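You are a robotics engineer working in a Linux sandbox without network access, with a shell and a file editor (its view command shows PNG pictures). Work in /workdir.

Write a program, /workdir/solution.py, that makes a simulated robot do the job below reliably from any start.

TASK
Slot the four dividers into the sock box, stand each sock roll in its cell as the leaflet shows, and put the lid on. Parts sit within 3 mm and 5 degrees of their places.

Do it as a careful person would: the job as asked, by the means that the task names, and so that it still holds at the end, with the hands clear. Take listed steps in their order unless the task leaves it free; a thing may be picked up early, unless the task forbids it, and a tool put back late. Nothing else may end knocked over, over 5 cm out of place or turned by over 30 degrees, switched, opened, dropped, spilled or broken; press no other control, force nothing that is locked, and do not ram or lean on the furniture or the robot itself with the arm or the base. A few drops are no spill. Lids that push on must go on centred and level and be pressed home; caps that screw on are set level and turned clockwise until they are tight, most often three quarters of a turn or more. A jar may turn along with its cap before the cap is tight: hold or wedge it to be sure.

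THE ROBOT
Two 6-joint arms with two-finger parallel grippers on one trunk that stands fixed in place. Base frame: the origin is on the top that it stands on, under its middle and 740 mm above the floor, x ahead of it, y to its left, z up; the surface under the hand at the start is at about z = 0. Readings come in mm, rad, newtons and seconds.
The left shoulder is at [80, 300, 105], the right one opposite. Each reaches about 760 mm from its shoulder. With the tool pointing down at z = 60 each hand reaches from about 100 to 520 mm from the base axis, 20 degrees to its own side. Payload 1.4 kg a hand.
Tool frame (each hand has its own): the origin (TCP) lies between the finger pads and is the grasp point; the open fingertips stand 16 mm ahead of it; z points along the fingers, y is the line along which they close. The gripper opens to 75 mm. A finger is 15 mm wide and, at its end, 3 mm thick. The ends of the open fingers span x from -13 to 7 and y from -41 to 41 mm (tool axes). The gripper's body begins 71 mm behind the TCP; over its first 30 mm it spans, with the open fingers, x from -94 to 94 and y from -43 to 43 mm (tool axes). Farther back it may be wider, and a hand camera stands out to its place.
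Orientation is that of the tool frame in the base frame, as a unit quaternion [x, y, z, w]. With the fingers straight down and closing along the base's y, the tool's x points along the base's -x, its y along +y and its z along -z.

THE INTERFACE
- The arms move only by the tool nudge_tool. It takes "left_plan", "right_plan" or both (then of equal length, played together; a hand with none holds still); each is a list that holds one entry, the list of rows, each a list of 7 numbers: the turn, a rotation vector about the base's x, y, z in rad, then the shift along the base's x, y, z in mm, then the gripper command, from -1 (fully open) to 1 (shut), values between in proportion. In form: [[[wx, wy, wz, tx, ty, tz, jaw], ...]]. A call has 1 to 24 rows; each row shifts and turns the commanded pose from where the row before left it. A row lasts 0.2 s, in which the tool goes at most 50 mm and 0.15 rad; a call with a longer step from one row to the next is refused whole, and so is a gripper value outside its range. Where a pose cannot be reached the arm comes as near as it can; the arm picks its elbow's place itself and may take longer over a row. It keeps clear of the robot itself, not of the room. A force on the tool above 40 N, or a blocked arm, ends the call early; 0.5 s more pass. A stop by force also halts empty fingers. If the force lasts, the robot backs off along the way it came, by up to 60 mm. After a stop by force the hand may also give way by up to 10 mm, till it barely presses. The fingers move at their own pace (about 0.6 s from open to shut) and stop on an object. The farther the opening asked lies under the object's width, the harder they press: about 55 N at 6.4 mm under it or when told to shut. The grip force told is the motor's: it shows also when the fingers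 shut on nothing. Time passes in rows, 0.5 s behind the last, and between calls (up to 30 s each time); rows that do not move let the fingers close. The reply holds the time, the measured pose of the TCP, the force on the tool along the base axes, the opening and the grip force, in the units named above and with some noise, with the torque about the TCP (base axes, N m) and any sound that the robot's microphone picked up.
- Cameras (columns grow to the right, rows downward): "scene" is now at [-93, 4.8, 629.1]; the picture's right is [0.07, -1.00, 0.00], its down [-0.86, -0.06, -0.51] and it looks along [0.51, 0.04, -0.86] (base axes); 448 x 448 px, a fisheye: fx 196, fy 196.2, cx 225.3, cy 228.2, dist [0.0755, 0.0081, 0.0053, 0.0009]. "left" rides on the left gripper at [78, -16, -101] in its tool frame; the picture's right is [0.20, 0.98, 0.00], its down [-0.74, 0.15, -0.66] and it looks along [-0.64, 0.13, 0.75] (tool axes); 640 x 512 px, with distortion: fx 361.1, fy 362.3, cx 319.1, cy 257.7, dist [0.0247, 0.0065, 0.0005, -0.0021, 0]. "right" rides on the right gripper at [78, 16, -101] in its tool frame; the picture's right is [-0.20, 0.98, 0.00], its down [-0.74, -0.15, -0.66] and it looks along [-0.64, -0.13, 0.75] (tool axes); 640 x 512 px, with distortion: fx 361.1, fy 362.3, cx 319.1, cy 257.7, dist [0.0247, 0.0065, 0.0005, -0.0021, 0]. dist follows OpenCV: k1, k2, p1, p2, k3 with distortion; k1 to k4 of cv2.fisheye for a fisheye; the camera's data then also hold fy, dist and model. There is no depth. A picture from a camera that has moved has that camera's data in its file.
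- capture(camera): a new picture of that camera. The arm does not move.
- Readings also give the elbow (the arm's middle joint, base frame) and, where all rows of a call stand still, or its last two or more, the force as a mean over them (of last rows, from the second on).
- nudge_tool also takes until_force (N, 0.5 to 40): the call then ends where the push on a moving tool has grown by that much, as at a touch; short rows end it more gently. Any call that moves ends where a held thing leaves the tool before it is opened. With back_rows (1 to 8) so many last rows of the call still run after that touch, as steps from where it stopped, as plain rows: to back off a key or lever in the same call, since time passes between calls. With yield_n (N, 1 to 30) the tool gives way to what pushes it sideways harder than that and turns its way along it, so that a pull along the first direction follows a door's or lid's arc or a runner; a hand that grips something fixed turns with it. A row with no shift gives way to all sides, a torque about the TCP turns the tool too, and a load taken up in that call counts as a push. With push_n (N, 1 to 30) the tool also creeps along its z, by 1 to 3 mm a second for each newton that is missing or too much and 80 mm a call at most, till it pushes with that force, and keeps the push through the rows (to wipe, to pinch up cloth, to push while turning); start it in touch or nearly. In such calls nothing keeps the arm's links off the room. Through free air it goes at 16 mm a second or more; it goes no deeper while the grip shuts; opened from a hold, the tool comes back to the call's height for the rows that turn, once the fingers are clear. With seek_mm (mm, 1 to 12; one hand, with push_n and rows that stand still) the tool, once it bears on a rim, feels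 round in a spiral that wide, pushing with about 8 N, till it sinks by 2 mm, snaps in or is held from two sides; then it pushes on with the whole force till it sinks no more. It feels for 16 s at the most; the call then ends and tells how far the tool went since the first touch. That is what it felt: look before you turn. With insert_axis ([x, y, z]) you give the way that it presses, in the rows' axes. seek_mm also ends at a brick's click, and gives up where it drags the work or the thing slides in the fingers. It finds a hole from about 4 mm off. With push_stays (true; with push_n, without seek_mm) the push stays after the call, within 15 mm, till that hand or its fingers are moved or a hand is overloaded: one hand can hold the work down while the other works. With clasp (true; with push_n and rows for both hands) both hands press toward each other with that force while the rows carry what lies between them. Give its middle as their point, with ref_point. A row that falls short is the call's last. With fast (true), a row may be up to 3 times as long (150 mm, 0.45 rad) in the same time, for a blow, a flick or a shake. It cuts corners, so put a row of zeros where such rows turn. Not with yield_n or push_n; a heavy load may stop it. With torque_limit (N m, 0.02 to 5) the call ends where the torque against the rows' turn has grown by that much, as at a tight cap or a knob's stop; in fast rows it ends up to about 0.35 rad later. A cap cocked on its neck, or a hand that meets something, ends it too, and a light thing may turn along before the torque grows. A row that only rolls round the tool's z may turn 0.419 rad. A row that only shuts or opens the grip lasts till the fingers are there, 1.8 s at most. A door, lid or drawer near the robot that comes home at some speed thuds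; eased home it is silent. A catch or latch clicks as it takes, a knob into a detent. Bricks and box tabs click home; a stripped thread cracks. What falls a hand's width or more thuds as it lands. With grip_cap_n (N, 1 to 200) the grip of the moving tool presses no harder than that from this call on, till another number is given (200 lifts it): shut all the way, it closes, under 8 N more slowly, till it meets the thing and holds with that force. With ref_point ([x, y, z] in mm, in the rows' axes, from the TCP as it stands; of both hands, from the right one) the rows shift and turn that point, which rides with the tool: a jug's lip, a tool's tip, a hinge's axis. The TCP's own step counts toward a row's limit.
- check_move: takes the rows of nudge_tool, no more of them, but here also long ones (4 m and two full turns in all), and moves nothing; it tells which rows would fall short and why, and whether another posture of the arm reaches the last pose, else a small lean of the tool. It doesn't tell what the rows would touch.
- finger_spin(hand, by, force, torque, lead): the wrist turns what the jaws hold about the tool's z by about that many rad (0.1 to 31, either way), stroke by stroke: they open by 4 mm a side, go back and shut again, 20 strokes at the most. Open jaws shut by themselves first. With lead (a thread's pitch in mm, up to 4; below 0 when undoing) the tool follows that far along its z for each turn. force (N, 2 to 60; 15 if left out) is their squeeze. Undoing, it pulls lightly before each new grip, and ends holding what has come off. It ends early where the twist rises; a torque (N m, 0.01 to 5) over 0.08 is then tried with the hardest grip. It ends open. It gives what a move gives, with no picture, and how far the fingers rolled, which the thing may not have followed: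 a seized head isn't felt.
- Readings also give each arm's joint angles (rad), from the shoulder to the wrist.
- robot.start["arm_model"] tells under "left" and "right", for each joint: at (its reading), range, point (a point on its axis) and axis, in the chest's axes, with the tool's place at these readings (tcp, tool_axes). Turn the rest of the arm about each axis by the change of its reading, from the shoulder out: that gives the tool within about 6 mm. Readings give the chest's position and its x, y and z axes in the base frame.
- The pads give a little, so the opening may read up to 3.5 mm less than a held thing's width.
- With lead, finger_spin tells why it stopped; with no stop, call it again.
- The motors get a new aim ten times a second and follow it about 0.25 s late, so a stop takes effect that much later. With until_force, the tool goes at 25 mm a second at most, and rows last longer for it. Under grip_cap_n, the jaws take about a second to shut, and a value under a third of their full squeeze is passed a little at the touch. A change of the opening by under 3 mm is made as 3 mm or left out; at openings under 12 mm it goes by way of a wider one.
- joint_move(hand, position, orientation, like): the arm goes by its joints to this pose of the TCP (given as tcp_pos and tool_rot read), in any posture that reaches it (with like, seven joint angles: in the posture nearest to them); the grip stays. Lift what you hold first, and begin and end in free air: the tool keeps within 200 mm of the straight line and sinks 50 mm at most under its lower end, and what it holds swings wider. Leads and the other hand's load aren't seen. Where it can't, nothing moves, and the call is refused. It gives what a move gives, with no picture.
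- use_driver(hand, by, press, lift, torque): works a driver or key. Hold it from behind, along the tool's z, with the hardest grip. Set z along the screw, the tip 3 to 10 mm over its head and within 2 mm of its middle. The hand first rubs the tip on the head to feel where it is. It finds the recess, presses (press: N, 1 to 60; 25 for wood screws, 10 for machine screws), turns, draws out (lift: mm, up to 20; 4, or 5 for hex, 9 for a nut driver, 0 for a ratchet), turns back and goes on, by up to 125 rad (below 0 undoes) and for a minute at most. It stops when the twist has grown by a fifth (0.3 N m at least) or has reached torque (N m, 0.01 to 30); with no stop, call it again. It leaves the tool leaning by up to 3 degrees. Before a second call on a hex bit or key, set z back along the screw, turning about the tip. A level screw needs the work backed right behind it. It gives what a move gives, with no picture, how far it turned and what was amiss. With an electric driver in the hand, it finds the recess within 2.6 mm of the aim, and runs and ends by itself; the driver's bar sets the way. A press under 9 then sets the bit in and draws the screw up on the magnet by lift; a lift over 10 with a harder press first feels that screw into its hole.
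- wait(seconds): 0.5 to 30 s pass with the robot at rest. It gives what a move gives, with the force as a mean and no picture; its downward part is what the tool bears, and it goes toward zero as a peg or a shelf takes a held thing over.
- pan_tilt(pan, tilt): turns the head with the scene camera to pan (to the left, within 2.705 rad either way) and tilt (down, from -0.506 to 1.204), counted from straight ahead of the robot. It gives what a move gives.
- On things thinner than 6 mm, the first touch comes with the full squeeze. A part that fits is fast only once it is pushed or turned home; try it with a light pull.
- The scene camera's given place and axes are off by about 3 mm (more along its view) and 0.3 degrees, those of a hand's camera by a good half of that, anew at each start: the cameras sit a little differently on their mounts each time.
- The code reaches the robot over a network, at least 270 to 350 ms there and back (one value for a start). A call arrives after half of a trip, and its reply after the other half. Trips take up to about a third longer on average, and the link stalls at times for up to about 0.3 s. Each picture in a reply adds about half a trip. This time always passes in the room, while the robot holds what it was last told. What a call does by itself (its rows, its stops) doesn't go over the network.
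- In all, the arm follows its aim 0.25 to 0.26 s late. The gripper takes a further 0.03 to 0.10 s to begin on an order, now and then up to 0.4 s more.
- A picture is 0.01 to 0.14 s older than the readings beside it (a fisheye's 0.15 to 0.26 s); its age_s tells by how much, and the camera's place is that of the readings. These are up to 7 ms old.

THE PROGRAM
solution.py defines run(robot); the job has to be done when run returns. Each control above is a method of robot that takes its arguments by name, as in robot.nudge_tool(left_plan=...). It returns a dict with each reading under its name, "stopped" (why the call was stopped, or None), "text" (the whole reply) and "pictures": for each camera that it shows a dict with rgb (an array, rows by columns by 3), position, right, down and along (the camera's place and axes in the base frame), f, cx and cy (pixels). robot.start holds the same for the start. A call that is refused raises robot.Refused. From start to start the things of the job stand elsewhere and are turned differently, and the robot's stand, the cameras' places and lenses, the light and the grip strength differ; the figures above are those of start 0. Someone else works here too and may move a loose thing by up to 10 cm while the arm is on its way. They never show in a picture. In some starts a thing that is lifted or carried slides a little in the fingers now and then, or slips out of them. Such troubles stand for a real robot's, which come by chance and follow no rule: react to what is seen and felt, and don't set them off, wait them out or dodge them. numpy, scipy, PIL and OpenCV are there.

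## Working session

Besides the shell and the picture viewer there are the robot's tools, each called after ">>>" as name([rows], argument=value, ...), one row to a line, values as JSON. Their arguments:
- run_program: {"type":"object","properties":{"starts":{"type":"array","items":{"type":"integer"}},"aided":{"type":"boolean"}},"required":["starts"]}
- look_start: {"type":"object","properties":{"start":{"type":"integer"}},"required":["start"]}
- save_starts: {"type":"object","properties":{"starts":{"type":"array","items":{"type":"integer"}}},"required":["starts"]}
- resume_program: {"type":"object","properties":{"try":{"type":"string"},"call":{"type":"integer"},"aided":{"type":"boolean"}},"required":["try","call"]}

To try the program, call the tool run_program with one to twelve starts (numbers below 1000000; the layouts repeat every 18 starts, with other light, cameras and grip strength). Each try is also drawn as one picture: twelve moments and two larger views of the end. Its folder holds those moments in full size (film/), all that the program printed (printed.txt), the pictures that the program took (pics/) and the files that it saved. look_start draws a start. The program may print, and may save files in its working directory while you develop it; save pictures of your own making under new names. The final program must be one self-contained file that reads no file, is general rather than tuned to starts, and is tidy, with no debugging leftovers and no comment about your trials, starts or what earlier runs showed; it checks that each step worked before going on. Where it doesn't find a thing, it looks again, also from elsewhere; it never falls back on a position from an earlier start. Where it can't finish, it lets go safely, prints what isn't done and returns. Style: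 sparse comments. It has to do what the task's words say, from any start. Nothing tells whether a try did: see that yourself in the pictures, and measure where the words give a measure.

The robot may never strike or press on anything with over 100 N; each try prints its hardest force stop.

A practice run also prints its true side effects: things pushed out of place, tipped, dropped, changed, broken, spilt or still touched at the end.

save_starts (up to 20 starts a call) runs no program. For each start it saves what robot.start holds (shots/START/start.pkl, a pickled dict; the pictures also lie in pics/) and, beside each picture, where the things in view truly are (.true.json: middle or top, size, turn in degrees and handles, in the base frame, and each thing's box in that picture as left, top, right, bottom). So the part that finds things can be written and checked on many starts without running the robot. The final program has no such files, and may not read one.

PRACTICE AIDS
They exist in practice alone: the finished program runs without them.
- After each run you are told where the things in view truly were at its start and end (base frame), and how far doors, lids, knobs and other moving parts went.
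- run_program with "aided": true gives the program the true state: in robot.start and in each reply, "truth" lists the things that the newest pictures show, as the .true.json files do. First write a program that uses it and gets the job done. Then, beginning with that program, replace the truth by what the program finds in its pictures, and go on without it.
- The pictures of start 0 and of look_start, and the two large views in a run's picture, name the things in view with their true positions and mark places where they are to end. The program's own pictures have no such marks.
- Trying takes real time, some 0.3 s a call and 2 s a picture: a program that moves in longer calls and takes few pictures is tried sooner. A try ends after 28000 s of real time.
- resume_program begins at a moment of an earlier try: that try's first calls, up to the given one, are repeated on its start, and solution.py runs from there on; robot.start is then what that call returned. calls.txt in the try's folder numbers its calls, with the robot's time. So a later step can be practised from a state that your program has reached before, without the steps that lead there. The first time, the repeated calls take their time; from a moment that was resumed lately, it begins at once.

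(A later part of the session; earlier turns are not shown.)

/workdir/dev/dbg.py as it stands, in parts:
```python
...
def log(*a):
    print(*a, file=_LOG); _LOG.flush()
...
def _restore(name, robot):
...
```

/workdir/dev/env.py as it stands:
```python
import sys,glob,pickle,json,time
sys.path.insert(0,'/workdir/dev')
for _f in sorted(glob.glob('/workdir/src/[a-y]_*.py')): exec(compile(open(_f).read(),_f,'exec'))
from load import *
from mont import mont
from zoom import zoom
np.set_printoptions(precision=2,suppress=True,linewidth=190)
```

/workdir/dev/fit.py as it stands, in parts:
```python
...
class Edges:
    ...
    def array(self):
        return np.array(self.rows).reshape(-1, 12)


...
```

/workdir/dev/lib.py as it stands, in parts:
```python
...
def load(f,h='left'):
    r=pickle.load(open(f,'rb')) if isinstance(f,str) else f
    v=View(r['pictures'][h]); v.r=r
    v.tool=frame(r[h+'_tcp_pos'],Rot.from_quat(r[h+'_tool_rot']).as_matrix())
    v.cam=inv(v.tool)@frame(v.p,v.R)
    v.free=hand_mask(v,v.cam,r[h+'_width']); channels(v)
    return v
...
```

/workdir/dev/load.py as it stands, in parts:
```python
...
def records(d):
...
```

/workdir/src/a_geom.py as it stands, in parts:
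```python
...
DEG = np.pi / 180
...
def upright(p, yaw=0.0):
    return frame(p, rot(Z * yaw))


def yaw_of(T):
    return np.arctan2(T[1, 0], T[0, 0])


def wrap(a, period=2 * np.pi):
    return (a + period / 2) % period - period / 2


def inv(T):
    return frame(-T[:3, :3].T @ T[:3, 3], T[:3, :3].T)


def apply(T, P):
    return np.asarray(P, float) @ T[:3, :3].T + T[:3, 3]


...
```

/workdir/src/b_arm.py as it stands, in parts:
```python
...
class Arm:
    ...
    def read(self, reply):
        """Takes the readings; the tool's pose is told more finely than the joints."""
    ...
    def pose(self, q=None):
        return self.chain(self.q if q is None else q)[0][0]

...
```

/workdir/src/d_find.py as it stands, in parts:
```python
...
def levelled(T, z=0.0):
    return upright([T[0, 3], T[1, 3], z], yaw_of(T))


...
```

View /tmp/m.png

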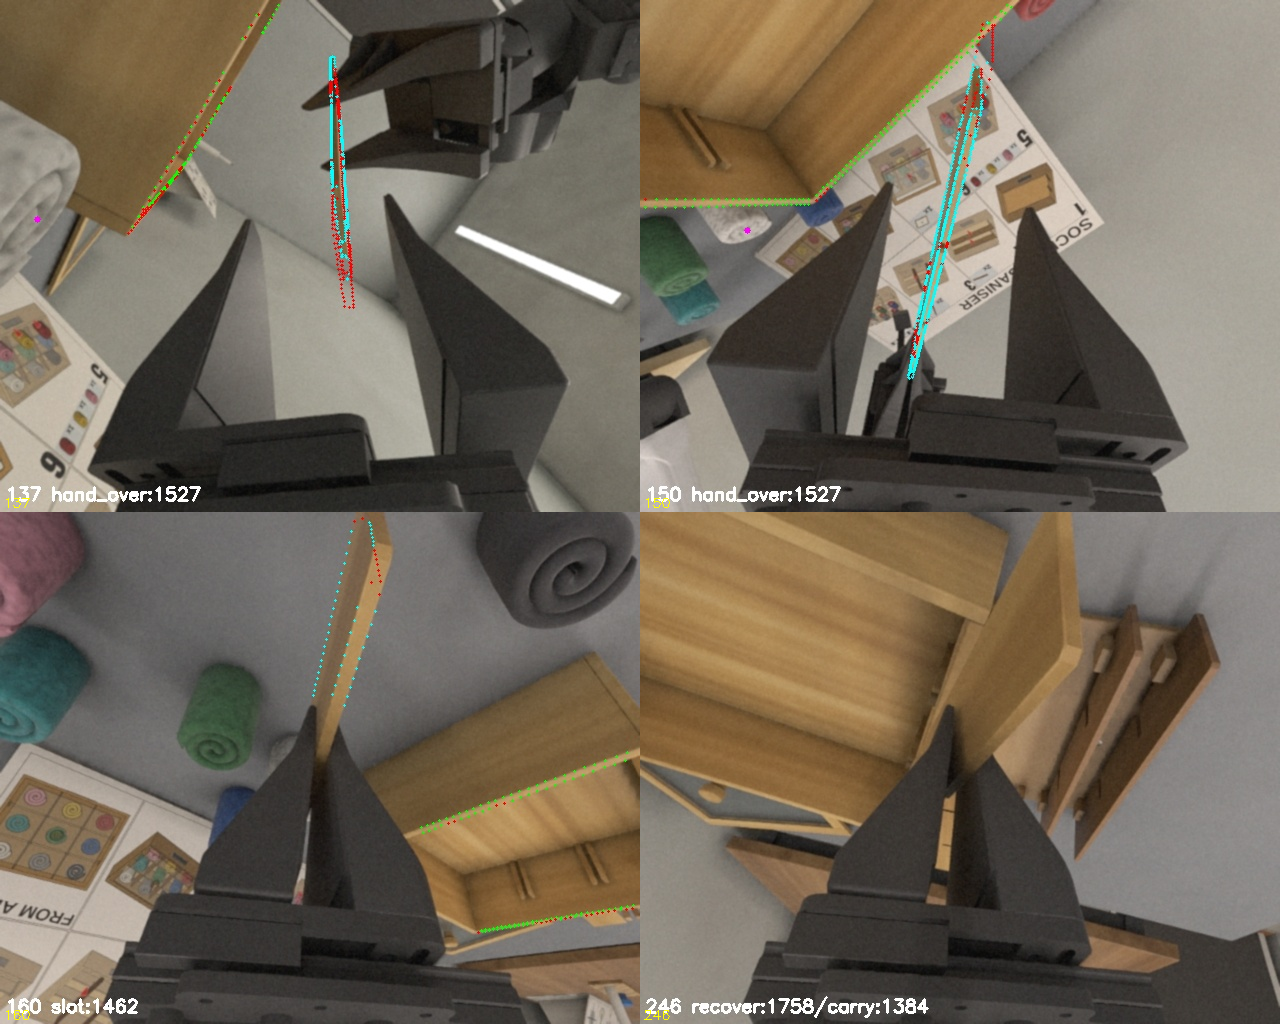

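```bash
cd /workdir && cat dev/off.py && sed -n '/^class Fit/,$p' src/c_view.py && sed -n '/^def rolled/,/^def spirals/p' src/d_find.py
```

```text
"""Offline access to the looks of a run."""
exec(open('/workdir/dev/env.py').read())
import os
_src=open('/workdir/dev/dbg.py').read(); _pickle=pickle
exec(_src[_src.index('def _restore'):_src.index('_views = []')])
class Rb:
    def __init__(s,p): s.p=p
    def capture(s,camera): return dict(pictures={camera:pic(s.p)})
def looks(d,match='',only=None):
    R={n:r for n,name,kw,r in records(d) if name=='capture'}
    cp=sorted(glob.glob(d+'/cp_*.pkl'))
    full=pickle.load(open(cp[0],'rb'))['job'] if cp else {}
    for f in sorted(glob.glob(d+'/dbg/[0-9]*.pkl'),key=lambda f:int(os.path.basename(f)[:-4])):
        n=int(os.path.basename(f)[:-4]); S=pickle.load(open(f,'rb'))
        if match in S['tag'] and n in R and (only is None or n in only):
            p=R[n]['pictures'][S['hand']]
            job,S=_restore(f,Rb(p))
            for k in ('top','hints','unseen'):
                if k in full: setattr(job,k,full[k].copy())
            job.truth=R[n].get('truth'); job.file=p['file']
            yield n,S['tag'],job,[a for a in job.arms if a.name==S['hand']][0]
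def marks(v,fits,box=None,k=3,gamma=0.8):
    im=(255*(np.clip(v.rgb[...,::-1],0,255)/255)**gamma).astype(np.uint8).copy()
    x0,y0,x1,y1=box or (0,0,640,512); im=cv2.resize(im[y0:y1,x0:x1],None,fx=k,fy=k,interpolation=cv2.INTER_CUBIC)
    for f in fits:
        if hasattr(f,'uv'):
            for u,hh,vv in zip(f.uv,f.hit,f.free):
                cv2.circle(im,tuple(int(x) for x in ((u-[x0,y0]+.5)*k-.5).round()),1,((255,255,0) if hh else (0,0,255)) if vv else (255,0,0),-1)
    return im
class Fit:
    """Fits a model's edges, from the frame T with the covariance C; model(eye) lists the edges seen from eye."""

    def __init__(self, view, model, T, C, search=50):
        self.T, self.C, self.hits, self.share, self.score, self.strain, self.good = T, C, 0, 0.0, 0, 0.0, False
        start, prior, d = inv(view.T) @ T, np.linalg.inv(C), np.zeros(6)

        def look(reach):
            T = start @ twist(d)
            return profiles(view, model(inv(T)[:3, 3]), T, reach)

        if search:
            E, _, g, _, J = look(search)
            if len(E) < 8:
                return
            rng, S, strength = np.random.default_rng(0), 1.5 * C, np.tanh(np.maximum(g, 0) / 0.1).astype(np.float32)
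            for blur in np.geomspace(max(search / 8, 1.5), 1, 8):
                soft = cv2.GaussianBlur(strength, (0, 1), blur) * np.sqrt(blur) * E[:, 10:11]
                D = rng.multivariate_normal(d, S, 1200, method='cholesky')
                k = np.clip((D @ J.T).round().astype(int) + search, 0, 2 * search)
                best = D[np.argsort(0.5 * ((D @ prior) * D).sum(1) - soft[np.arange(len(E)), k].sum(1))[:60]]
                d, S = best[:20].mean(0), 1.3 * np.cov(best.T) + 1e-4 * C
        for reach in (2, 2, 2) if view.fisheye else (6, 4, 3, 3, 2):
            E, uv, g, free, J = look(reach + 1)
            if free.sum() < 8:
                return
            k = 1 + np.argmax(g[:, 1:-1] * np.exp(-0.25 * np.linspace(-1, 1, 2 * reach + 1) ** 2), 1)
            a, b, c = (g[np.arange(len(g)), k + i] for i in (-1, 0, 1))
            good = free & (b > 0.025) & (b >= np.maximum(a, c))
            off = k - reach - 1 + np.clip(0.5 * (a - c) / np.minimum(a - 2 * b + c, -1e-6), -0.5, 0.5)
            step = np.zeros(6)
            for _ in range(6):
                w = good * E[:, 10] * np.minimum(b / 0.1, 1) ** 2 / (1 + ((off - J @ step) / (0.3 * reach)) ** 2) ** 2 / 0.8 ** 2
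                H = J.T @ (J * w[:, None])
                step = np.linalg.solve(H + prior, J.T @ (w * off) - prior @ d)
            d = untwist(twist(d) @ twist(step))
        self.edges, self.uv, self.free, self.hit = E, uv, free, good & (np.abs(off - J @ step) < 1)
        self.T, self.C, self.d, self.H = T @ twist(d), np.linalg.inv(H + prior), d, H
        self.pull, self.strain = (H + prior) @ d, d @ prior @ d
        self.hits, self.share, self.score = self.hit.sum(), self.hit.sum() / free.sum(), 2 * self.hit.sum() - free.sum()


def fit_twice(views, model, T, C, search=50):
    """A fit in each of two views, each begun from the other."""
    second = Fit(views[1], model, Fit(views[0], model, T, C, search).T, C / 4, 20)
    return Fit(views[0], model, second.T, C / 9, 10), second


def fit_along(view, model, T, C):
    """The best of several fits that begin at T and beside it, along its x."""
    return max((Fit(view, model, T @ frame(X * d), C, 40) for d in (0, -14, 14, -28, 28)), key=lambda fit: fit.score)
def rolled(T, angle):
    """A divider's frame, turned about its long middle line."""
    return T @ frame(Z * TALL / 2, rot(X * angle)) @ frame(-Z * TALL / 2)


def slopes(view, known):
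    """A picture's edges as vectors at twice their normal's angle, without those of the known blocks."""
    g, new = (cv2.Sobel(view.tone, -1, 1, 0) + 1j * cv2.Sobel(view.tone, -1, 0, 1)) ** 2 @ [1, 2, 2], view.free.copy()
    for solid in known:
        lines = [np.linspace(u * a - t * b, u * a + t * b, 9) + Z * s * solid.half[2] for u, t, a, b in sides(solid.half[:2]) for s in (1, -1)]
        cv2.polylines(new, np.int32(view.project(apply(solid.T, lines))), False, 0, 5)
    g *= new / (np.abs(g) + 0.06)
    return np.float32(np.dstack([g.real, g.imag]))


def likely_poses(views, kind, near, known, rng):
    """Frames of a divider, up or down: random rows of middle, yaw, pitch and roll climb toward edges about wood."""
    def axes(p):
        return Rot.from_euler('ZYX', p[:, 3:]).as_matrix()

    def rate(p, blur):
        P = p[:, None, :3] + points @ axes(p)[:, :, ::2].transpose(0, 2, 1)
        score = np.minimum(P[..., 2].min(1) + 3, 0) / 20 - np.linalg.norm(p[:, :2] - near[:2, 3], axis=1) / 1000
        for view, field in zip(views, fields):
            uv = view.project(P)
            t, free = (uv[:, [16, 17, 19, 21]] - uv[:, [0, 1, 18, 20]]) @ [1, 1j], view.at(view.free, uv)
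            broad = np.minimum(np.abs((t[:, 2:] * t[:, :1].conj()).imag / t[:, :1]).mean(1) / 12, 1)
            g = view.at(cv2.GaussianBlur(field, (0, 0), blur), uv[:, :22]) @ [1, -1j] * (t / t.conj())[:, [0, 1] * 9 + [2, 2, 3, 3]]
            seen = np.clip(-blur * g.real, 0, 1) + (1 - free[:, :22]) / 4
            score += broad * (np.sqrt(seen[:, 0:18:2].mean(1) * seen[:, 1:18:2].mean(1)) + seen[:, 18:].mean(1) / 2)
            score -= ((1 - view.at(view.wood, uv)) * free)[:, 22:].mean(1)
        return score

    points = np.r_[grid(np.linspace(-0.95, 0.95, 9), [-1, 1]), grid([-1, 1], [-0.5, 0.5]), grid(np.linspace(-0.9, 0.9, 4), [-0.6, 0.6])]
    points, fields, n = points * [LENGTH[kind] / 2, TALL / 2], [slopes(view, known) for view in views], 24000
    batches = [np.c_[rng.normal(near[:2, 3], far, (n, 2)), rng.uniform(0, 90, n), rng.laplace([yaw_of(near), 0], [0.5, 0.12], (n, 2)),
                     rng.uniform(0, np.pi, n)] for far in range(30, 131, 20)]
    p = np.concatenate(batches)[np.argsort(-np.concatenate([rate(batch, 6) for batch in batches]))[:800]]
    for k, blur in enumerate(np.geomspace(6, 1.3, 12)):
        shape = len(p), n // len(p)
        d = rng.normal(0, [3, 1, 1, 0.01, 0.01, 0.07], (*shape, 6)) * blur * rng.uniform(0.15, 1.2, (*shape, 1))
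        d[:, 0] = 0
        d[..., :3] = d[..., :3] @ axes(p).transpose(0, 2, 1)
        score = rate((p[:, None] + d).reshape(-1, 6), blur).reshape(shape)
        p = (p + d[np.arange(len(p)), score.argmax(1)])[np.argsort(-score.max(1))]
        along, _, up = axes(p).transpose(2, 0, 1)
        alike = (np.linalg.norm(p[:, None, :3] - p[:, :3], axis=2) < 10) & (np.abs(along @ along.T) > 0.997) & (np.abs(up @ up.T) > 0.95)
        p = p[~np.tril(alike, -1).any(1)][:max(int(800 * 0.75 ** k), 60)]
    return [frame(middle, R) @ frame(-Z * TALL / 2) for middle, R in zip(p[:16, :3], axes(p))]


def find_fallen(views, kind, near, known, rng):
    """Frames in which two views show a divider with its notches, however it lies about the frame near; the best first."""
    A, found = adjoint(frame(Z * TALL / 2)), []
    for T in likely_poses(views, kind, near, known, rng):
        for angle in (0, np.pi):
            a, b = fit_twice(views, face_edges(kind), rolled(T, angle), A @ spread([5, 2, 2], 4) @ A.T, 20)
            if min(a.hits, b.hits) and a.hits + b.hits > 180 and a.share + b.share > 1.36:
                if (notches := sum(fit.hit[fit.edges[:, 10] == 1.5].sum() for fit in (a, b))) > 20:
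                    found.append((a.score + b.score + 6 * notches, b.T))
    return [T for _, T in sorted(found, key=lambda f: -f[0])]


def find_dividers(views, T, clear):
    """Kinds and frames of the dividers that stand about the frame T, roughly along its x, where clear(points) holds."""
    along, across, slopes = np.arange(-260, 261, 2.0), np.arange(-220, 221.0), np.arange(-0.5, 0.5, 0.008)
    ridges, tones = [], []
    for z in TALL + np.array([0, 4, 8]):
        P = apply(T, grid(along, across, [z])).reshape(len(along), len(across), 3)
        total = count = tone = 0
        for view in views:
            value, free = view.sample(view.channels, P)
            value = cv2.GaussianBlur(value, (0, 0), 0.7, sigmaY=1.5)
            beside = np.maximum(np.roll(value, 4, 1), np.roll(value, -4, 1))
            ridge = (value - beside)[..., [WARM, RED]].max(-1) / (value[..., LIGHT] + 0.2)
            free = cv2.erode(np.uint8(free), np.ones((3, 9)))
            total += free * (np.clip(ridge / 0.12, 0, 1) * (value[..., WARM] > 0.2 * value[..., LIGHT]) * clear(P) - 0.35)
            count, tone = count + free, tone + value * free[..., None]
        ridges.append(np.float32(total / np.maximum(count, 1)))
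        tones.append(tone)
    found = []
    while len(found) < 6:
        best = (0,)
        for k, ridge in enumerate(ridges):
            for slope in slopes:
                straight = cv2.warpAffine(ridge, np.array([[1, 2 * slope, along[0] * slope], [0, 1, 0]]), ridge.shape[::-1], flags=17)
                sums = np.cumsum(straight, 0)
                sums = sums[110:] - sums[:-110]
                i, j = np.unravel_index(sums.argmax(), sums.shape)
                best = max(best, (sums[i, j], k, slope, i, j))
        if best[0] < 20:
            break
        _, k, slope, i, j = best
        line = np.arange(len(along)), np.clip(j + along * slope, 0, len(across) - 1).round().astype(int)
        tone = (tones[k][line] * np.maximum(ridges[k][line], 0)[:, None])[i:i + 110].sum(0)
        kind = 'short' if tone[RED] > tone[WARM] else 'long'
        n = round(LENGTH[kind] / 2 / np.hypot(1, slope))
        sums = np.convolve(ridges[k][line], np.ones(n), 'same')
        x = np.average(along, weights=np.exp(sums - sums.max()))
        found.append((kind, T @ upright([x, across[j] + x * slope, 4 * k], np.arctan(slope))))
        for ridge in ridges:
            ridge[(np.abs(across - across[j] - along[:, None] * slope) < 16) & (np.abs(along - x) < n + 30)[:, None]] = -0.35
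    return found


def read_panel(view, sheet):
    """The leaflet's view from above: names of the rolls by cell, back row first and from the left."""
    fit = Fit(view, sheet_edges, sheet, spread(2, 8), 40)
    discs = PANEL + grid([0], [0], [24.5, 0, -24.5])[:, None] + grid([0], [29.3, 0, -29.3], [0])
    tone, free = view.sample(view.tone, apply(fit.T, discs.reshape(9, 1, 3) + ring(5.5, 0)[:, ::-1]))
    tone = np.median(tone, 1) - [np.median(tone[..., 0]) + 0.15, 0.05, -0.08]
    cost = np.array([tone_gap(tone / 0.65, name) for name in SOCKS]).T
    cells, names = linear_sum_assignment(cost ** 2)
    if fit.share > 0.5 and free.all() and cost[cells, names].max() < 5:
        return [list(SOCKS)[k] for k in names]
```

```bash
cd /workdir && cat > dev/t123.py <<'E'
exec(open('/workdir/dev/off.py').read())
for d in sorted(glob.glob('runs/04[6-9]_start*')+glob.glob('runs/05*_start*')):
    if not os.path.exists(d+'/log.txt') or 'hand_over' not in open(d+'/log.txt').read(): continue
    tb=None
    R=list(records(d)); 
    state=0
    for f in sorted(glob.glob(d+'/dbg/[0-9]*.pkl'),key=lambda f:int(os.path.basename(f)[:-4])):
        n=int(os.path.basename(f)[:-4]); S=pickle.load(open(f,'rb')); tag=S['tag']
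        if 'hand_over' in tag or 'take_lying' in tag: state=3
        elif 'slot:' in tag and state: state-=1
        else: state=0
        if not state: continue
        r=[r for k,name,kw,r in R if k==n]
        if not r or not r[0].get('truth'): continue
        truth=r[0]['truth']
        job,S=_restore(f,None)
        tb=[t for k,name,kw,rr in R if k<=n for t in rr.get('truth') or [] if t['name']=='sock box'][-1]
        arm=[a for a in job.arms if a.held]
        if arm: part=arm[0].held; T=arm[0].pose()@arm[0].hold
        else:
            part=[p for p in job.parts if p.lying][0]; T=part.T
        c=apply(T,Z*24); 
        dy=wrap(yaw_of(job.box)/DEG-tb['yaw'],180)*DEG
        TB=upright([*tb['centre'][:2],0],yaw_of(job.box)-dy)
        c2=levelled(job.box,0)@inv(TB)
        cand=[t for t in truth if part.name+' divider' in t['name']]
        if not cand: continue
        t=min(cand,key=lambda t:np.linalg.norm(apply(c2,np.array(t['centre']))-c))
        e=(apply(c2,np.array(t['centre']))-c)@T[:3,:3]
        print(d[5:],n,S['hand'],tag[-22:],part.name,'true-est',e.round(),'yaw %.0f'%wrap(t['yaw']+dy/DEG-yaw_of(T)/DEG,180),'tilt est %.0f true %.0f'%(np.arccos(T[2,2])/DEG,t['tilt']))
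E
python3 dev/t123.py
```

```text
046_start139 22 left take_lying:1442 long true-est [365.  23.  22.] yaw 90 tilt est 76 true 0
046_start139 44 left take_lying:1442 long true-est [366.  22.  20.] yaw 90 tilt est 76 true 0
046_start139 70 left take_lying:1442 long true-est [-364.  -28.  -10.] yaw -84 tilt est 80 true 0
046_start139 97 left take_lying:1442 long true-est [-366.  -40.  -17.] yaw -81 tilt est 87 true 0
046_start139 119 right hand_over:1469 long true-est [ -70.   87. -124.] yaw -70 tilt est 55 true 0
046_start139 132 left hand_over:1469 long true-est [-206. -114.  -22.] yaw -81 tilt est 48 true 0
046_start139 143 left slot:1409 long true-est [ 49. 138.   1.] yaw -90 tilt est 1 true 1
046_start139 145 left slot:1412 long true-est [-46.  38.   3.] yaw 90 tilt est 0 true 1
047_start139 22 left take_lying:1442 long true-est [-366.  -23.   22.] yaw 90 tilt est 76 true 0
047_start139 51 left take_lying:1442 long true-est [365.  22.  20.] yaw 90 tilt est 76 true 0
047_start139 80 left take_lying:1442 long true-est [366.  23.  15.] yaw 90 tilt est 81 true 0
047_start139 109 left take_lying:1442 long true-est [-369.  -38.    9.] yaw -85 tilt est 87 true 0
047_start139 138 right hand_over:1470 long true-est [ -71.   88. -124.] yaw -70 tilt est 55 true 0
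047_start139 152 left hand_over:1470 long true-est [-206. -117.  -22.] yaw -81 tilt est 49 true 0
047_start139 166 left slot:1409 long true-est [-197.  -88.  -91.] yaw -20 tilt est 1 true 0
047_start139 168 left slot:1412 long true-est [-44.  26.   3.] yaw 89 tilt est 1 true 1
048_start143 22 left take_lying:1442 short true-est [ -28.   17. -335.] yaw 46 tilt est 97 true 0
048_start143 56 left take_lying:1442 short true-est [ -33.   20. -337.] yaw 46 tilt est 97 true 0
048_start143 80 right hand_over:1470 short true-est [-167.   17.   28.] yaw 90 tilt est 55 true 57
048_start143 97 left hand_over:1470 short true-est [-245.  -83.  -37.] yaw 9 tilt est 48 true 0
048_start143 113 left slot:1409 short true-est [-169. -240.  -93.] yaw 20 tilt est 1 true 0
048_start143 115 left slot:1412 short true-est [-56. -31.   2.] yaw -90 tilt est 0 true 1
050_start162 57 left take_lying:1444 long true-est [-119. -117.  309.] yaw -66 tilt est 83 true 90
050_start162 83 right hand_over:1472 long true-est [ -27. -104. -150.] yaw 90 tilt est 55 true 55
050_start162 96 left hand_over:1472 long true-est [-111. -164.  224.] yaw 90 tilt est 48 true 48
050_start162 109 left slot:1411 long true-est [401. -69.  -0.] yaw -90 tilt est 1 true 2
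050_start162 111 left slot:1414 long true-est [ 26. -45.   4.] yaw 90 tilt est 0 true 1
050_start164 63 left take_lying:1444 long true-est [ 6. -4. 22.] yaw 89 tilt est 93 true 97
050_start164 92 right hand_over:1472 long true-est [ -38.  -95. -143.] yaw 90 tilt est 56 true 56
050_start164 104 left hand_over:1472 long true-est [-117. -162.  220.] yaw -90 tilt est 48 true 48
050_start164 115 left slot:1411 long true-est [ 12. 173.   6.] yaw -90 tilt est 0 true 2
050_start164 117 left slot:1414 long true-est [-42.  25.   2.] yaw -90 tilt est 0 true 1
050_start164 232 left take_lying:1444 short true-est [20.  4. 60.] yaw 89 tilt est 94 true 90
050_start164 254 right hand_over:1472 short true-est [ -35.  -97. -142.] yaw 89 tilt est 56 true 56
050_start164 266 left hand_over:1472 short true-est [-119. -164.  222.] yaw -89 tilt est 48 true 47
050_start164 279 left slot:1411 short true-est [-327.   90.   -4.] yaw -90 tilt est 0 true 1
050_start164 281 left slot:1414 short true-est [-53.  30.  -5.] yaw -90 tilt est 1 true 1
050_start168 179 left take_lying:1444 short true-est [-43. -34. 360.] yaw 90 tilt est 85 true 85
050_start168 201 right hand_over:1472 short true-est [ -44. -102. -151.] yaw -90 tilt est 55 true 55
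050_start168 214 left hand_over:1472 short true-est [-123. -179.  259.] yaw 88 tilt est 48 true 50
050_start168 229 left slot:1411 short true-est [-326.   81.   -9.] yaw -90 tilt est 1 true 3
050_start168 231 left slot:1414 short true-est [-55.  27.  -8.] yaw 90 tilt est 0 true 1
051_start160 108 left take_lying:1495 long true-est [-243.   64.  168.] yaw 90 tilt est 98 true 98
051_start160 137 right hand_over:1527 long true-est [-22.  12.   8.] yaw 90 tilt est 40 true 43
051_start160 150 left hand_over:1527 long true-est [-120.   78.  -27.] yaw 88 tilt est 51 true 52
051_start160 160 left slot:1462 long true-est [334. 107.  -2.] yaw -90 tilt est 1 true 2
051_start160 162 left slot:1465 long true-est [26. 37.  1.] yaw -90 tilt est 0 true 0
051_start161 78 left take_lying:1495 long true-est [-274.    4.  280.] yaw 90 tilt est 89 true 90
051_start161 91 left take_lying:1495 long true-est [-273.   19.  283.] yaw 90 tilt est 86 true 90
051_start161 119 left take_lying:1495 long true-est [-274.   22.  280.] yaw -90 tilt est 86 true 90
051_start161 151 left take_lying:1495 long true-est [-273.    3.  280.] yaw 90 tilt est 89 true 90
051_start161 181 left take_lying:1495 long true-est [-272.   20.  283.] yaw 90 tilt est 86 true 90
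051_start161 212 left take_lying:1495 long true-est [-279. -224.  -40.] yaw 85 tilt est 163 true 90
051_start161 236 right hand_over:1527 long true-est [-184.   -0.   24.] yaw 89 tilt est 100 true 78
051_start162 57 left take_lying:1495 long true-est [ -97. -120.  304.] yaw -60 tilt est 82 true 90
051_start162 84 right hand_over:1527 long true-est [ -24. -124. -141.] yaw 90 tilt est 48 true 48
051_start162 100 left hand_over:1527 long true-est [ -99. -156.  227.] yaw 90 tilt est 51 true 51
051_start162 114 left slot:1462 long true-est [404. -78.  -2.] yaw 90 tilt est 1 true 2
051_start162 116 left slot:1465 long true-est [ 23. -46.   3.] yaw -90 tilt est 1 true 1
051_start162 170 left take_lying:1495 long true-est [-321.  -30.   12.] yaw -89 tilt est 86 true 0
051_start162 200 left take_lying:1495 long true-est [-321.  -29.    8.] yaw -89 tilt est 88 true 0
051_start162 211 left take_lying:1495 long true-est [-321.  -27.   12.] yaw -89 tilt est 85 true 0
051_start162 238 right hand_over:1527 long true-est [ -71.   56. -140.] yaw -69 tilt est 48 true 0
051_start162 254 left hand_over:1527 long true-est [-203. -129.   -9.] yaw -82 tilt est 51 true 0
051_start162 268 left slot:1462 long true-est [-200. -100.  -91.] yaw -15 tilt est 1 true 0
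051_start162 270 left slot:1465 long true-est [-45.  24.   1.] yaw 89 tilt est 0 true 1
051_start162 323 left take_lying:1495 short true-est [-138.   46. -472.] yaw -90 tilt est 95 true 100
051_start162 354 left take_lying:1495 short true-est [-180.   28. -472.] yaw 90 tilt est 94 true 90
051_start162 376 right hand_over:1527 short true-est [-24.  34. 185.] yaw 90 tilt est 100 true 100
051_start162 391 left hand_over:1527 short true-est [-101. -159.  229.] yaw 89 tilt est 51 true 51
051_start162 402 left slot:1462 short true-est [-303.   94.   -2.] yaw -90 tilt est 1 true 1
051_start162 404 left slot:1465 short true-est [-56.  34.   1.] yaw 90 tilt est 0 true 1
051_start163 59 left take_lying:1495 long true-est [-294. -267.  187.] yaw 90 tilt est 35 true 32
051_start163 163 left take_lying:1495 long true-est [-389.  -32.   25.] yaw 90 tilt est 86 true 0
051_start163 190 left take_lying:1495 long true-est [-390.  -28.   27.] yaw 89 tilt est 88 true 0
051_start163 213 right hand_over:1527 long true-est [ 85. -18. -73.] yaw -90 tilt est 104 true 104
051_start163 230 left hand_over:1527 long true-est [ 57. -49.  29.] yaw -90 tilt est 54 true 54
051_start163 241 left slot:1462 long true-est [132. -11.  10.] yaw 90 tilt est 1 true 2
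051_start163 243 left slot:1465 long true-est [-26.  46.   3.] yaw 90 tilt est 0 true 1
051_start163 398 left take_lying:1495 short true-est [ 168.    7. -203.] yaw 90 tilt est 89 true 90
051_start163 425 right hand_over:1527 short true-est [ 88. -14. -67.] yaw -90 tilt est 104 true 106
051_start163 438 left hand_over:1527 short true-est [ 53. -43.  22.] yaw -90 tilt est 54 true 54
051_start163 451 left slot:1462 short true-est [-162.  247.  -11.] yaw 90 tilt est 1 true 1
051_start163 453 left slot:1465 short true-est [-55.  28.  -6.] yaw 90 tilt est 0 true 0
051_start165 189 left take_lying:1495 short true-est [-317.    2.    1.] yaw 89 tilt est 55 true 55
051_start165 221 right hand_over:1527 short true-est [-42. -21.  13.] yaw 89 tilt est 16 true 16
051_start165 246 left hand_over:1527 short true-est [-154.   43.   17.] yaw 80 tilt est 51 true 57
051_start165 261 left slot:1462 short true-est [-159.  -87.  -85.] yaw 49 tilt est 1 true 0
051_start165 263 left slot:1465 short true-est [ 29.  57. -16.] yaw 89 tilt est 0 true 1
```

```bash
cd /workdir && sed -i "s/wrap(yaw_of(job.box)\/DEG-tb\['yaw'\],180)/wrap(yaw_of(job.box)\/DEG-tb['yaw'],90)/" dev/t123.py && sed -i "s/^        print(d\[5:\]/        if np.abs(e).max()<60: print(d[5:]/" dev/t123.py && python3 dev/t123.py
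```

```text
046_start139 22 left take_lying:1442 long true-est [-0. -0.  6.] yaw -0 tilt est 76 true 80
046_start139 44 left take_lying:1442 long true-est [-0.  0.  5.] yaw -0 tilt est 76 true 80
046_start139 70 left take_lying:1442 long true-est [-1.  0.  2.] yaw -0 tilt est 80 true 80
046_start139 97 left take_lying:1442 long true-est [-7. -5. 10.] yaw -2 tilt est 87 true 90
046_start139 119 right hand_over:1469 long true-est [-6. -2. -2.] yaw 0 tilt est 55 true 56
046_start139 132 left hand_over:1469 long true-est [-7. -0. -1.] yaw 1 tilt est 48 true 48
046_start139 143 left slot:1409 long true-est [-14.   0.   2.] yaw 0 tilt est 1 true 1
046_start139 145 left slot:1412 long true-est [-11.  -1.   3.] yaw -0 tilt est 0 true 1
047_start139 22 left take_lying:1442 long true-est [0. 0. 7.] yaw -0 tilt est 76 true 80
047_start139 51 left take_lying:1442 long true-est [-0.  0.  5.] yaw -0 tilt est 76 true 80
047_start139 80 left take_lying:1442 long true-est [ 0. -1.  1.] yaw -0 tilt est 81 true 80
047_start139 109 left take_lying:1442 long true-est [-5. -5. 10.] yaw -1 tilt est 87 true 90
047_start139 138 right hand_over:1470 long true-est [-5. -1. -3.] yaw 0 tilt est 55 true 56
047_start139 152 left hand_over:1470 long true-est [ 2. -2.  1.] yaw 1 tilt est 49 true 49
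047_start139 166 left slot:1409 long true-est [-3. -0.  5.] yaw -0 tilt est 1 true 0
047_start139 168 left slot:1412 long true-est [ 1. -1.  4.] yaw -1 tilt est 1 true 1
048_start143 22 left take_lying:1442 short true-est [-1.  0. -2.] yaw 0 tilt est 97 true 93
048_start143 56 left take_lying:1442 short true-est [-1.  0. -1.] yaw -0 tilt est 97 true 93
048_start143 80 right hand_over:1470 short true-est [-2. -2.  1.] yaw -0 tilt est 55 true 57
048_start143 97 left hand_over:1470 short true-est [ 5. -1.  1.] yaw 1 tilt est 48 true 47
048_start143 113 left slot:1409 short true-est [-2. -0.  3.] yaw -1 tilt est 1 true 1
048_start143 115 left slot:1412 short true-est [1. 0. 2.] yaw 0 tilt est 0 true 1
050_start162 57 left take_lying:1444 long true-est [-0.  0. -2.] yaw -0 tilt est 83 true 83
050_start162 83 right hand_over:1472 long true-est [1. 0. 0.] yaw -0 tilt est 55 true 55
050_start162 96 left hand_over:1472 long true-est [-6.  2.  4.] yaw -0 tilt est 48 true 48
050_start162 109 left slot:1411 long true-est [-1. -0.  6.] yaw 0 tilt est 1 true 2
050_start162 111 left slot:1414 long true-est [-1. -1.  4.] yaw -0 tilt est 0 true 1
050_start164 63 left take_lying:1444 long true-est [-1. -1.  3.] yaw -1 tilt est 93 true 97
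050_start164 92 right hand_over:1472 long true-est [-2.  1. -3.] yaw -0 tilt est 56 true 56
050_start164 104 left hand_over:1472 long true-est [ 2. -2.  0.] yaw 0 tilt est 48 true 48
050_start164 115 left slot:1411 long true-est [-3. -2.  6.] yaw 0 tilt est 0 true 2
050_start164 117 left slot:1414 long true-est [-1.  0.  2.] yaw 0 tilt est 0 true 1
050_start164 232 left take_lying:1444 short true-est [ 0.  0. -1.] yaw -1 tilt est 94 true 90
050_start164 254 right hand_over:1472 short true-est [ 1.  0. -0.] yaw -1 tilt est 56 true 56
050_start164 266 left hand_over:1472 short true-est [ 5. -2. -2.] yaw 1 tilt est 48 true 47
050_start164 279 left slot:1411 short true-est [ 2. -0. -4.] yaw 0 tilt est 0 true 1
050_start164 281 left slot:1414 short true-est [ 3. -1. -4.] yaw 0 tilt est 1 true 1
050_start168 179 left take_lying:1444 short true-est [-4.  3. -1.] yaw -0 tilt est 85 true 85
050_start168 201 right hand_over:1472 short true-est [ 2. -0. -1.] yaw 0 tilt est 55 true 55
050_start168 214 left hand_over:1472 short true-est [35. -2.  0.] yaw -2 tilt est 48 true 50
050_start168 229 left slot:1411 short true-est [ 8. -0. -4.] yaw 0 tilt est 1 true 3
050_start168 231 left slot:1414 short true-est [ 4. -1. -8.] yaw -0 tilt est 0 true 1
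051_start160 108 left take_lying:1495 long true-est [-11.  -3.   3.] yaw -0 tilt est 98 true 98
051_start160 137 right hand_over:1527 long true-est [-8. -1. -3.] yaw -0 tilt est 40 true 43
051_start160 150 left hand_over:1527 long true-est [-1. -1. -6.] yaw -2 tilt est 51 true 52
051_start160 160 left slot:1462 long true-est [-12.  -1.   1.] yaw 0 tilt est 1 true 2
051_start160 162 left slot:1465 long true-est [-8.  0.  1.] yaw 0 tilt est 0 true 0
051_start161 78 left take_lying:1495 long true-est [-1. -1. -1.] yaw -0 tilt est 89 true 90
051_start161 91 left take_lying:1495 long true-est [ 0. -1.  3.] yaw -0 tilt est 86 true 90
051_start161 119 left take_lying:1495 long true-est [ 0. -0.  3.] yaw 0 tilt est 86 true 90
051_start161 151 left take_lying:1495 long true-est [-0.  0.  0.] yaw -0 tilt est 89 true 90
051_start161 181 left take_lying:1495 long true-est [ 0. -1.  3.] yaw -0 tilt est 86 true 90
051_start161 212 left take_lying:1495 long true-est [-0. -2. 12.] yaw -3 tilt est 163 true 0
051_start161 236 right hand_over:1527 long true-est [-0.  1. 12.] yaw -1 tilt est 100 true 78
051_start162 57 left take_lying:1495 long true-est [ 0. -0. -1.] yaw 0 tilt est 82 true 82
051_start162 84 right hand_over:1527 long true-est [ 3. -0. -1.] yaw -0 tilt est 48 true 48
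051_start162 100 left hand_over:1527 long true-est [-7.  2.  3.] yaw -0 tilt est 51 true 51
051_start162 114 left slot:1462 long true-est [6. 1. 4.] yaw -0 tilt est 1 true 2
051_start162 116 left slot:1465 long true-est [-1. -1.  3.] yaw 0 tilt est 1 true 1
051_start162 170 left take_lying:1495 long true-est [-1.  0.  3.] yaw -0 tilt est 86 true 90
051_start162 200 left take_lying:1495 long true-est [-1.  0.  1.] yaw -0 tilt est 88 true 90
051_start162 211 left take_lying:1495 long true-est [-1.  0.  3.] yaw -0 tilt est 85 true 90
051_start162 238 right hand_over:1527 long true-est [ 1. -0. -1.] yaw 1 tilt est 48 true 49
051_start162 254 left hand_over:1527 long true-est [-2.  2. -2.] yaw -2 tilt est 51 true 52
051_start162 268 left slot:1462 long true-est [ 7. -0.  3.] yaw -0 tilt est 1 true 2
051_start162 270 left slot:1465 long true-est [ 1. -1.  1.] yaw -1 tilt est 0 true 1
051_start162 323 left take_lying:1495 short true-est [-1.  3.  0.] yaw 0 tilt est 95 true 100
051_start162 354 left take_lying:1495 short true-est [-0.  0. -1.] yaw -0 tilt est 94 true 90
051_start162 376 right hand_over:1527 short true-est [3. 2. 0.] yaw -0 tilt est 100 true 100
051_start162 391 left hand_over:1527 short true-est [-2. -1.  2.] yaw -1 tilt est 51 true 51
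051_start162 402 left slot:1462 short true-est [-2. -0.  3.] yaw 0 tilt est 1 true 1
051_start162 404 left slot:1465 short true-est [-1. -1.  1.] yaw -0 tilt est 0 true 1
051_start163 59 left take_lying:1495 long true-est [ 0.  1. -0.] yaw -0 tilt est 35 true 32
051_start163 163 left take_lying:1495 long true-est [-1.  0.  3.] yaw -0 tilt est 86 true 90
051_start163 190 left take_lying:1495 long true-est [-1.  0.  4.] yaw 0 tilt est 88 true 90
051_start163 213 right hand_over:1527 long true-est [ 5. -0.  0.] yaw 0 tilt est 104 true 104
051_start163 230 left hand_over:1527 long true-est [12.  0. -6.] yaw 0 tilt est 54 true 54
051_start163 241 left slot:1462 long true-est [-2.  0. 10.] yaw -0 tilt est 1 true 2
051_start163 243 left slot:1465 long true-est [-1. -0.  3.] yaw -0 tilt est 0 true 1
051_start163 398 left take_lying:1495 short true-est [-1. -0.  0.] yaw -0 tilt est 89 true 90
051_start163 425 right hand_over:1527 short true-est [5. 2. 1.] yaw 0 tilt est 104 true 106
051_start163 438 left hand_over:1527 short true-est [-5. -0.  2.] yaw 0 tilt est 54 true 54
051_start163 451 left slot:1462 short true-est [ 2.  1. -6.] yaw -0 tilt est 1 true 1
051_start163 453 left slot:1465 short true-est [ 2. -1. -6.] yaw -0 tilt est 0 true 0
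051_start165 189 left take_lying:1495 short true-est [ 1.  0. -2.] yaw -1 tilt est 55 true 55
051_start165 221 right hand_over:1527 short true-est [ 2. -2.  8.] yaw -1 tilt est 16 true 16
051_start165 246 left hand_over:1527 short true-est [-15.  -1. -11.] yaw -10 tilt est 51 true 57
051_start165 261 left slot:1462 short true-est [-12.  -1. -10.] yaw -1 tilt est 1 true 8
051_start165 263 left slot:1465 short true-est [  3.   2. -16.] yaw -1 tilt est 0 true 1
```

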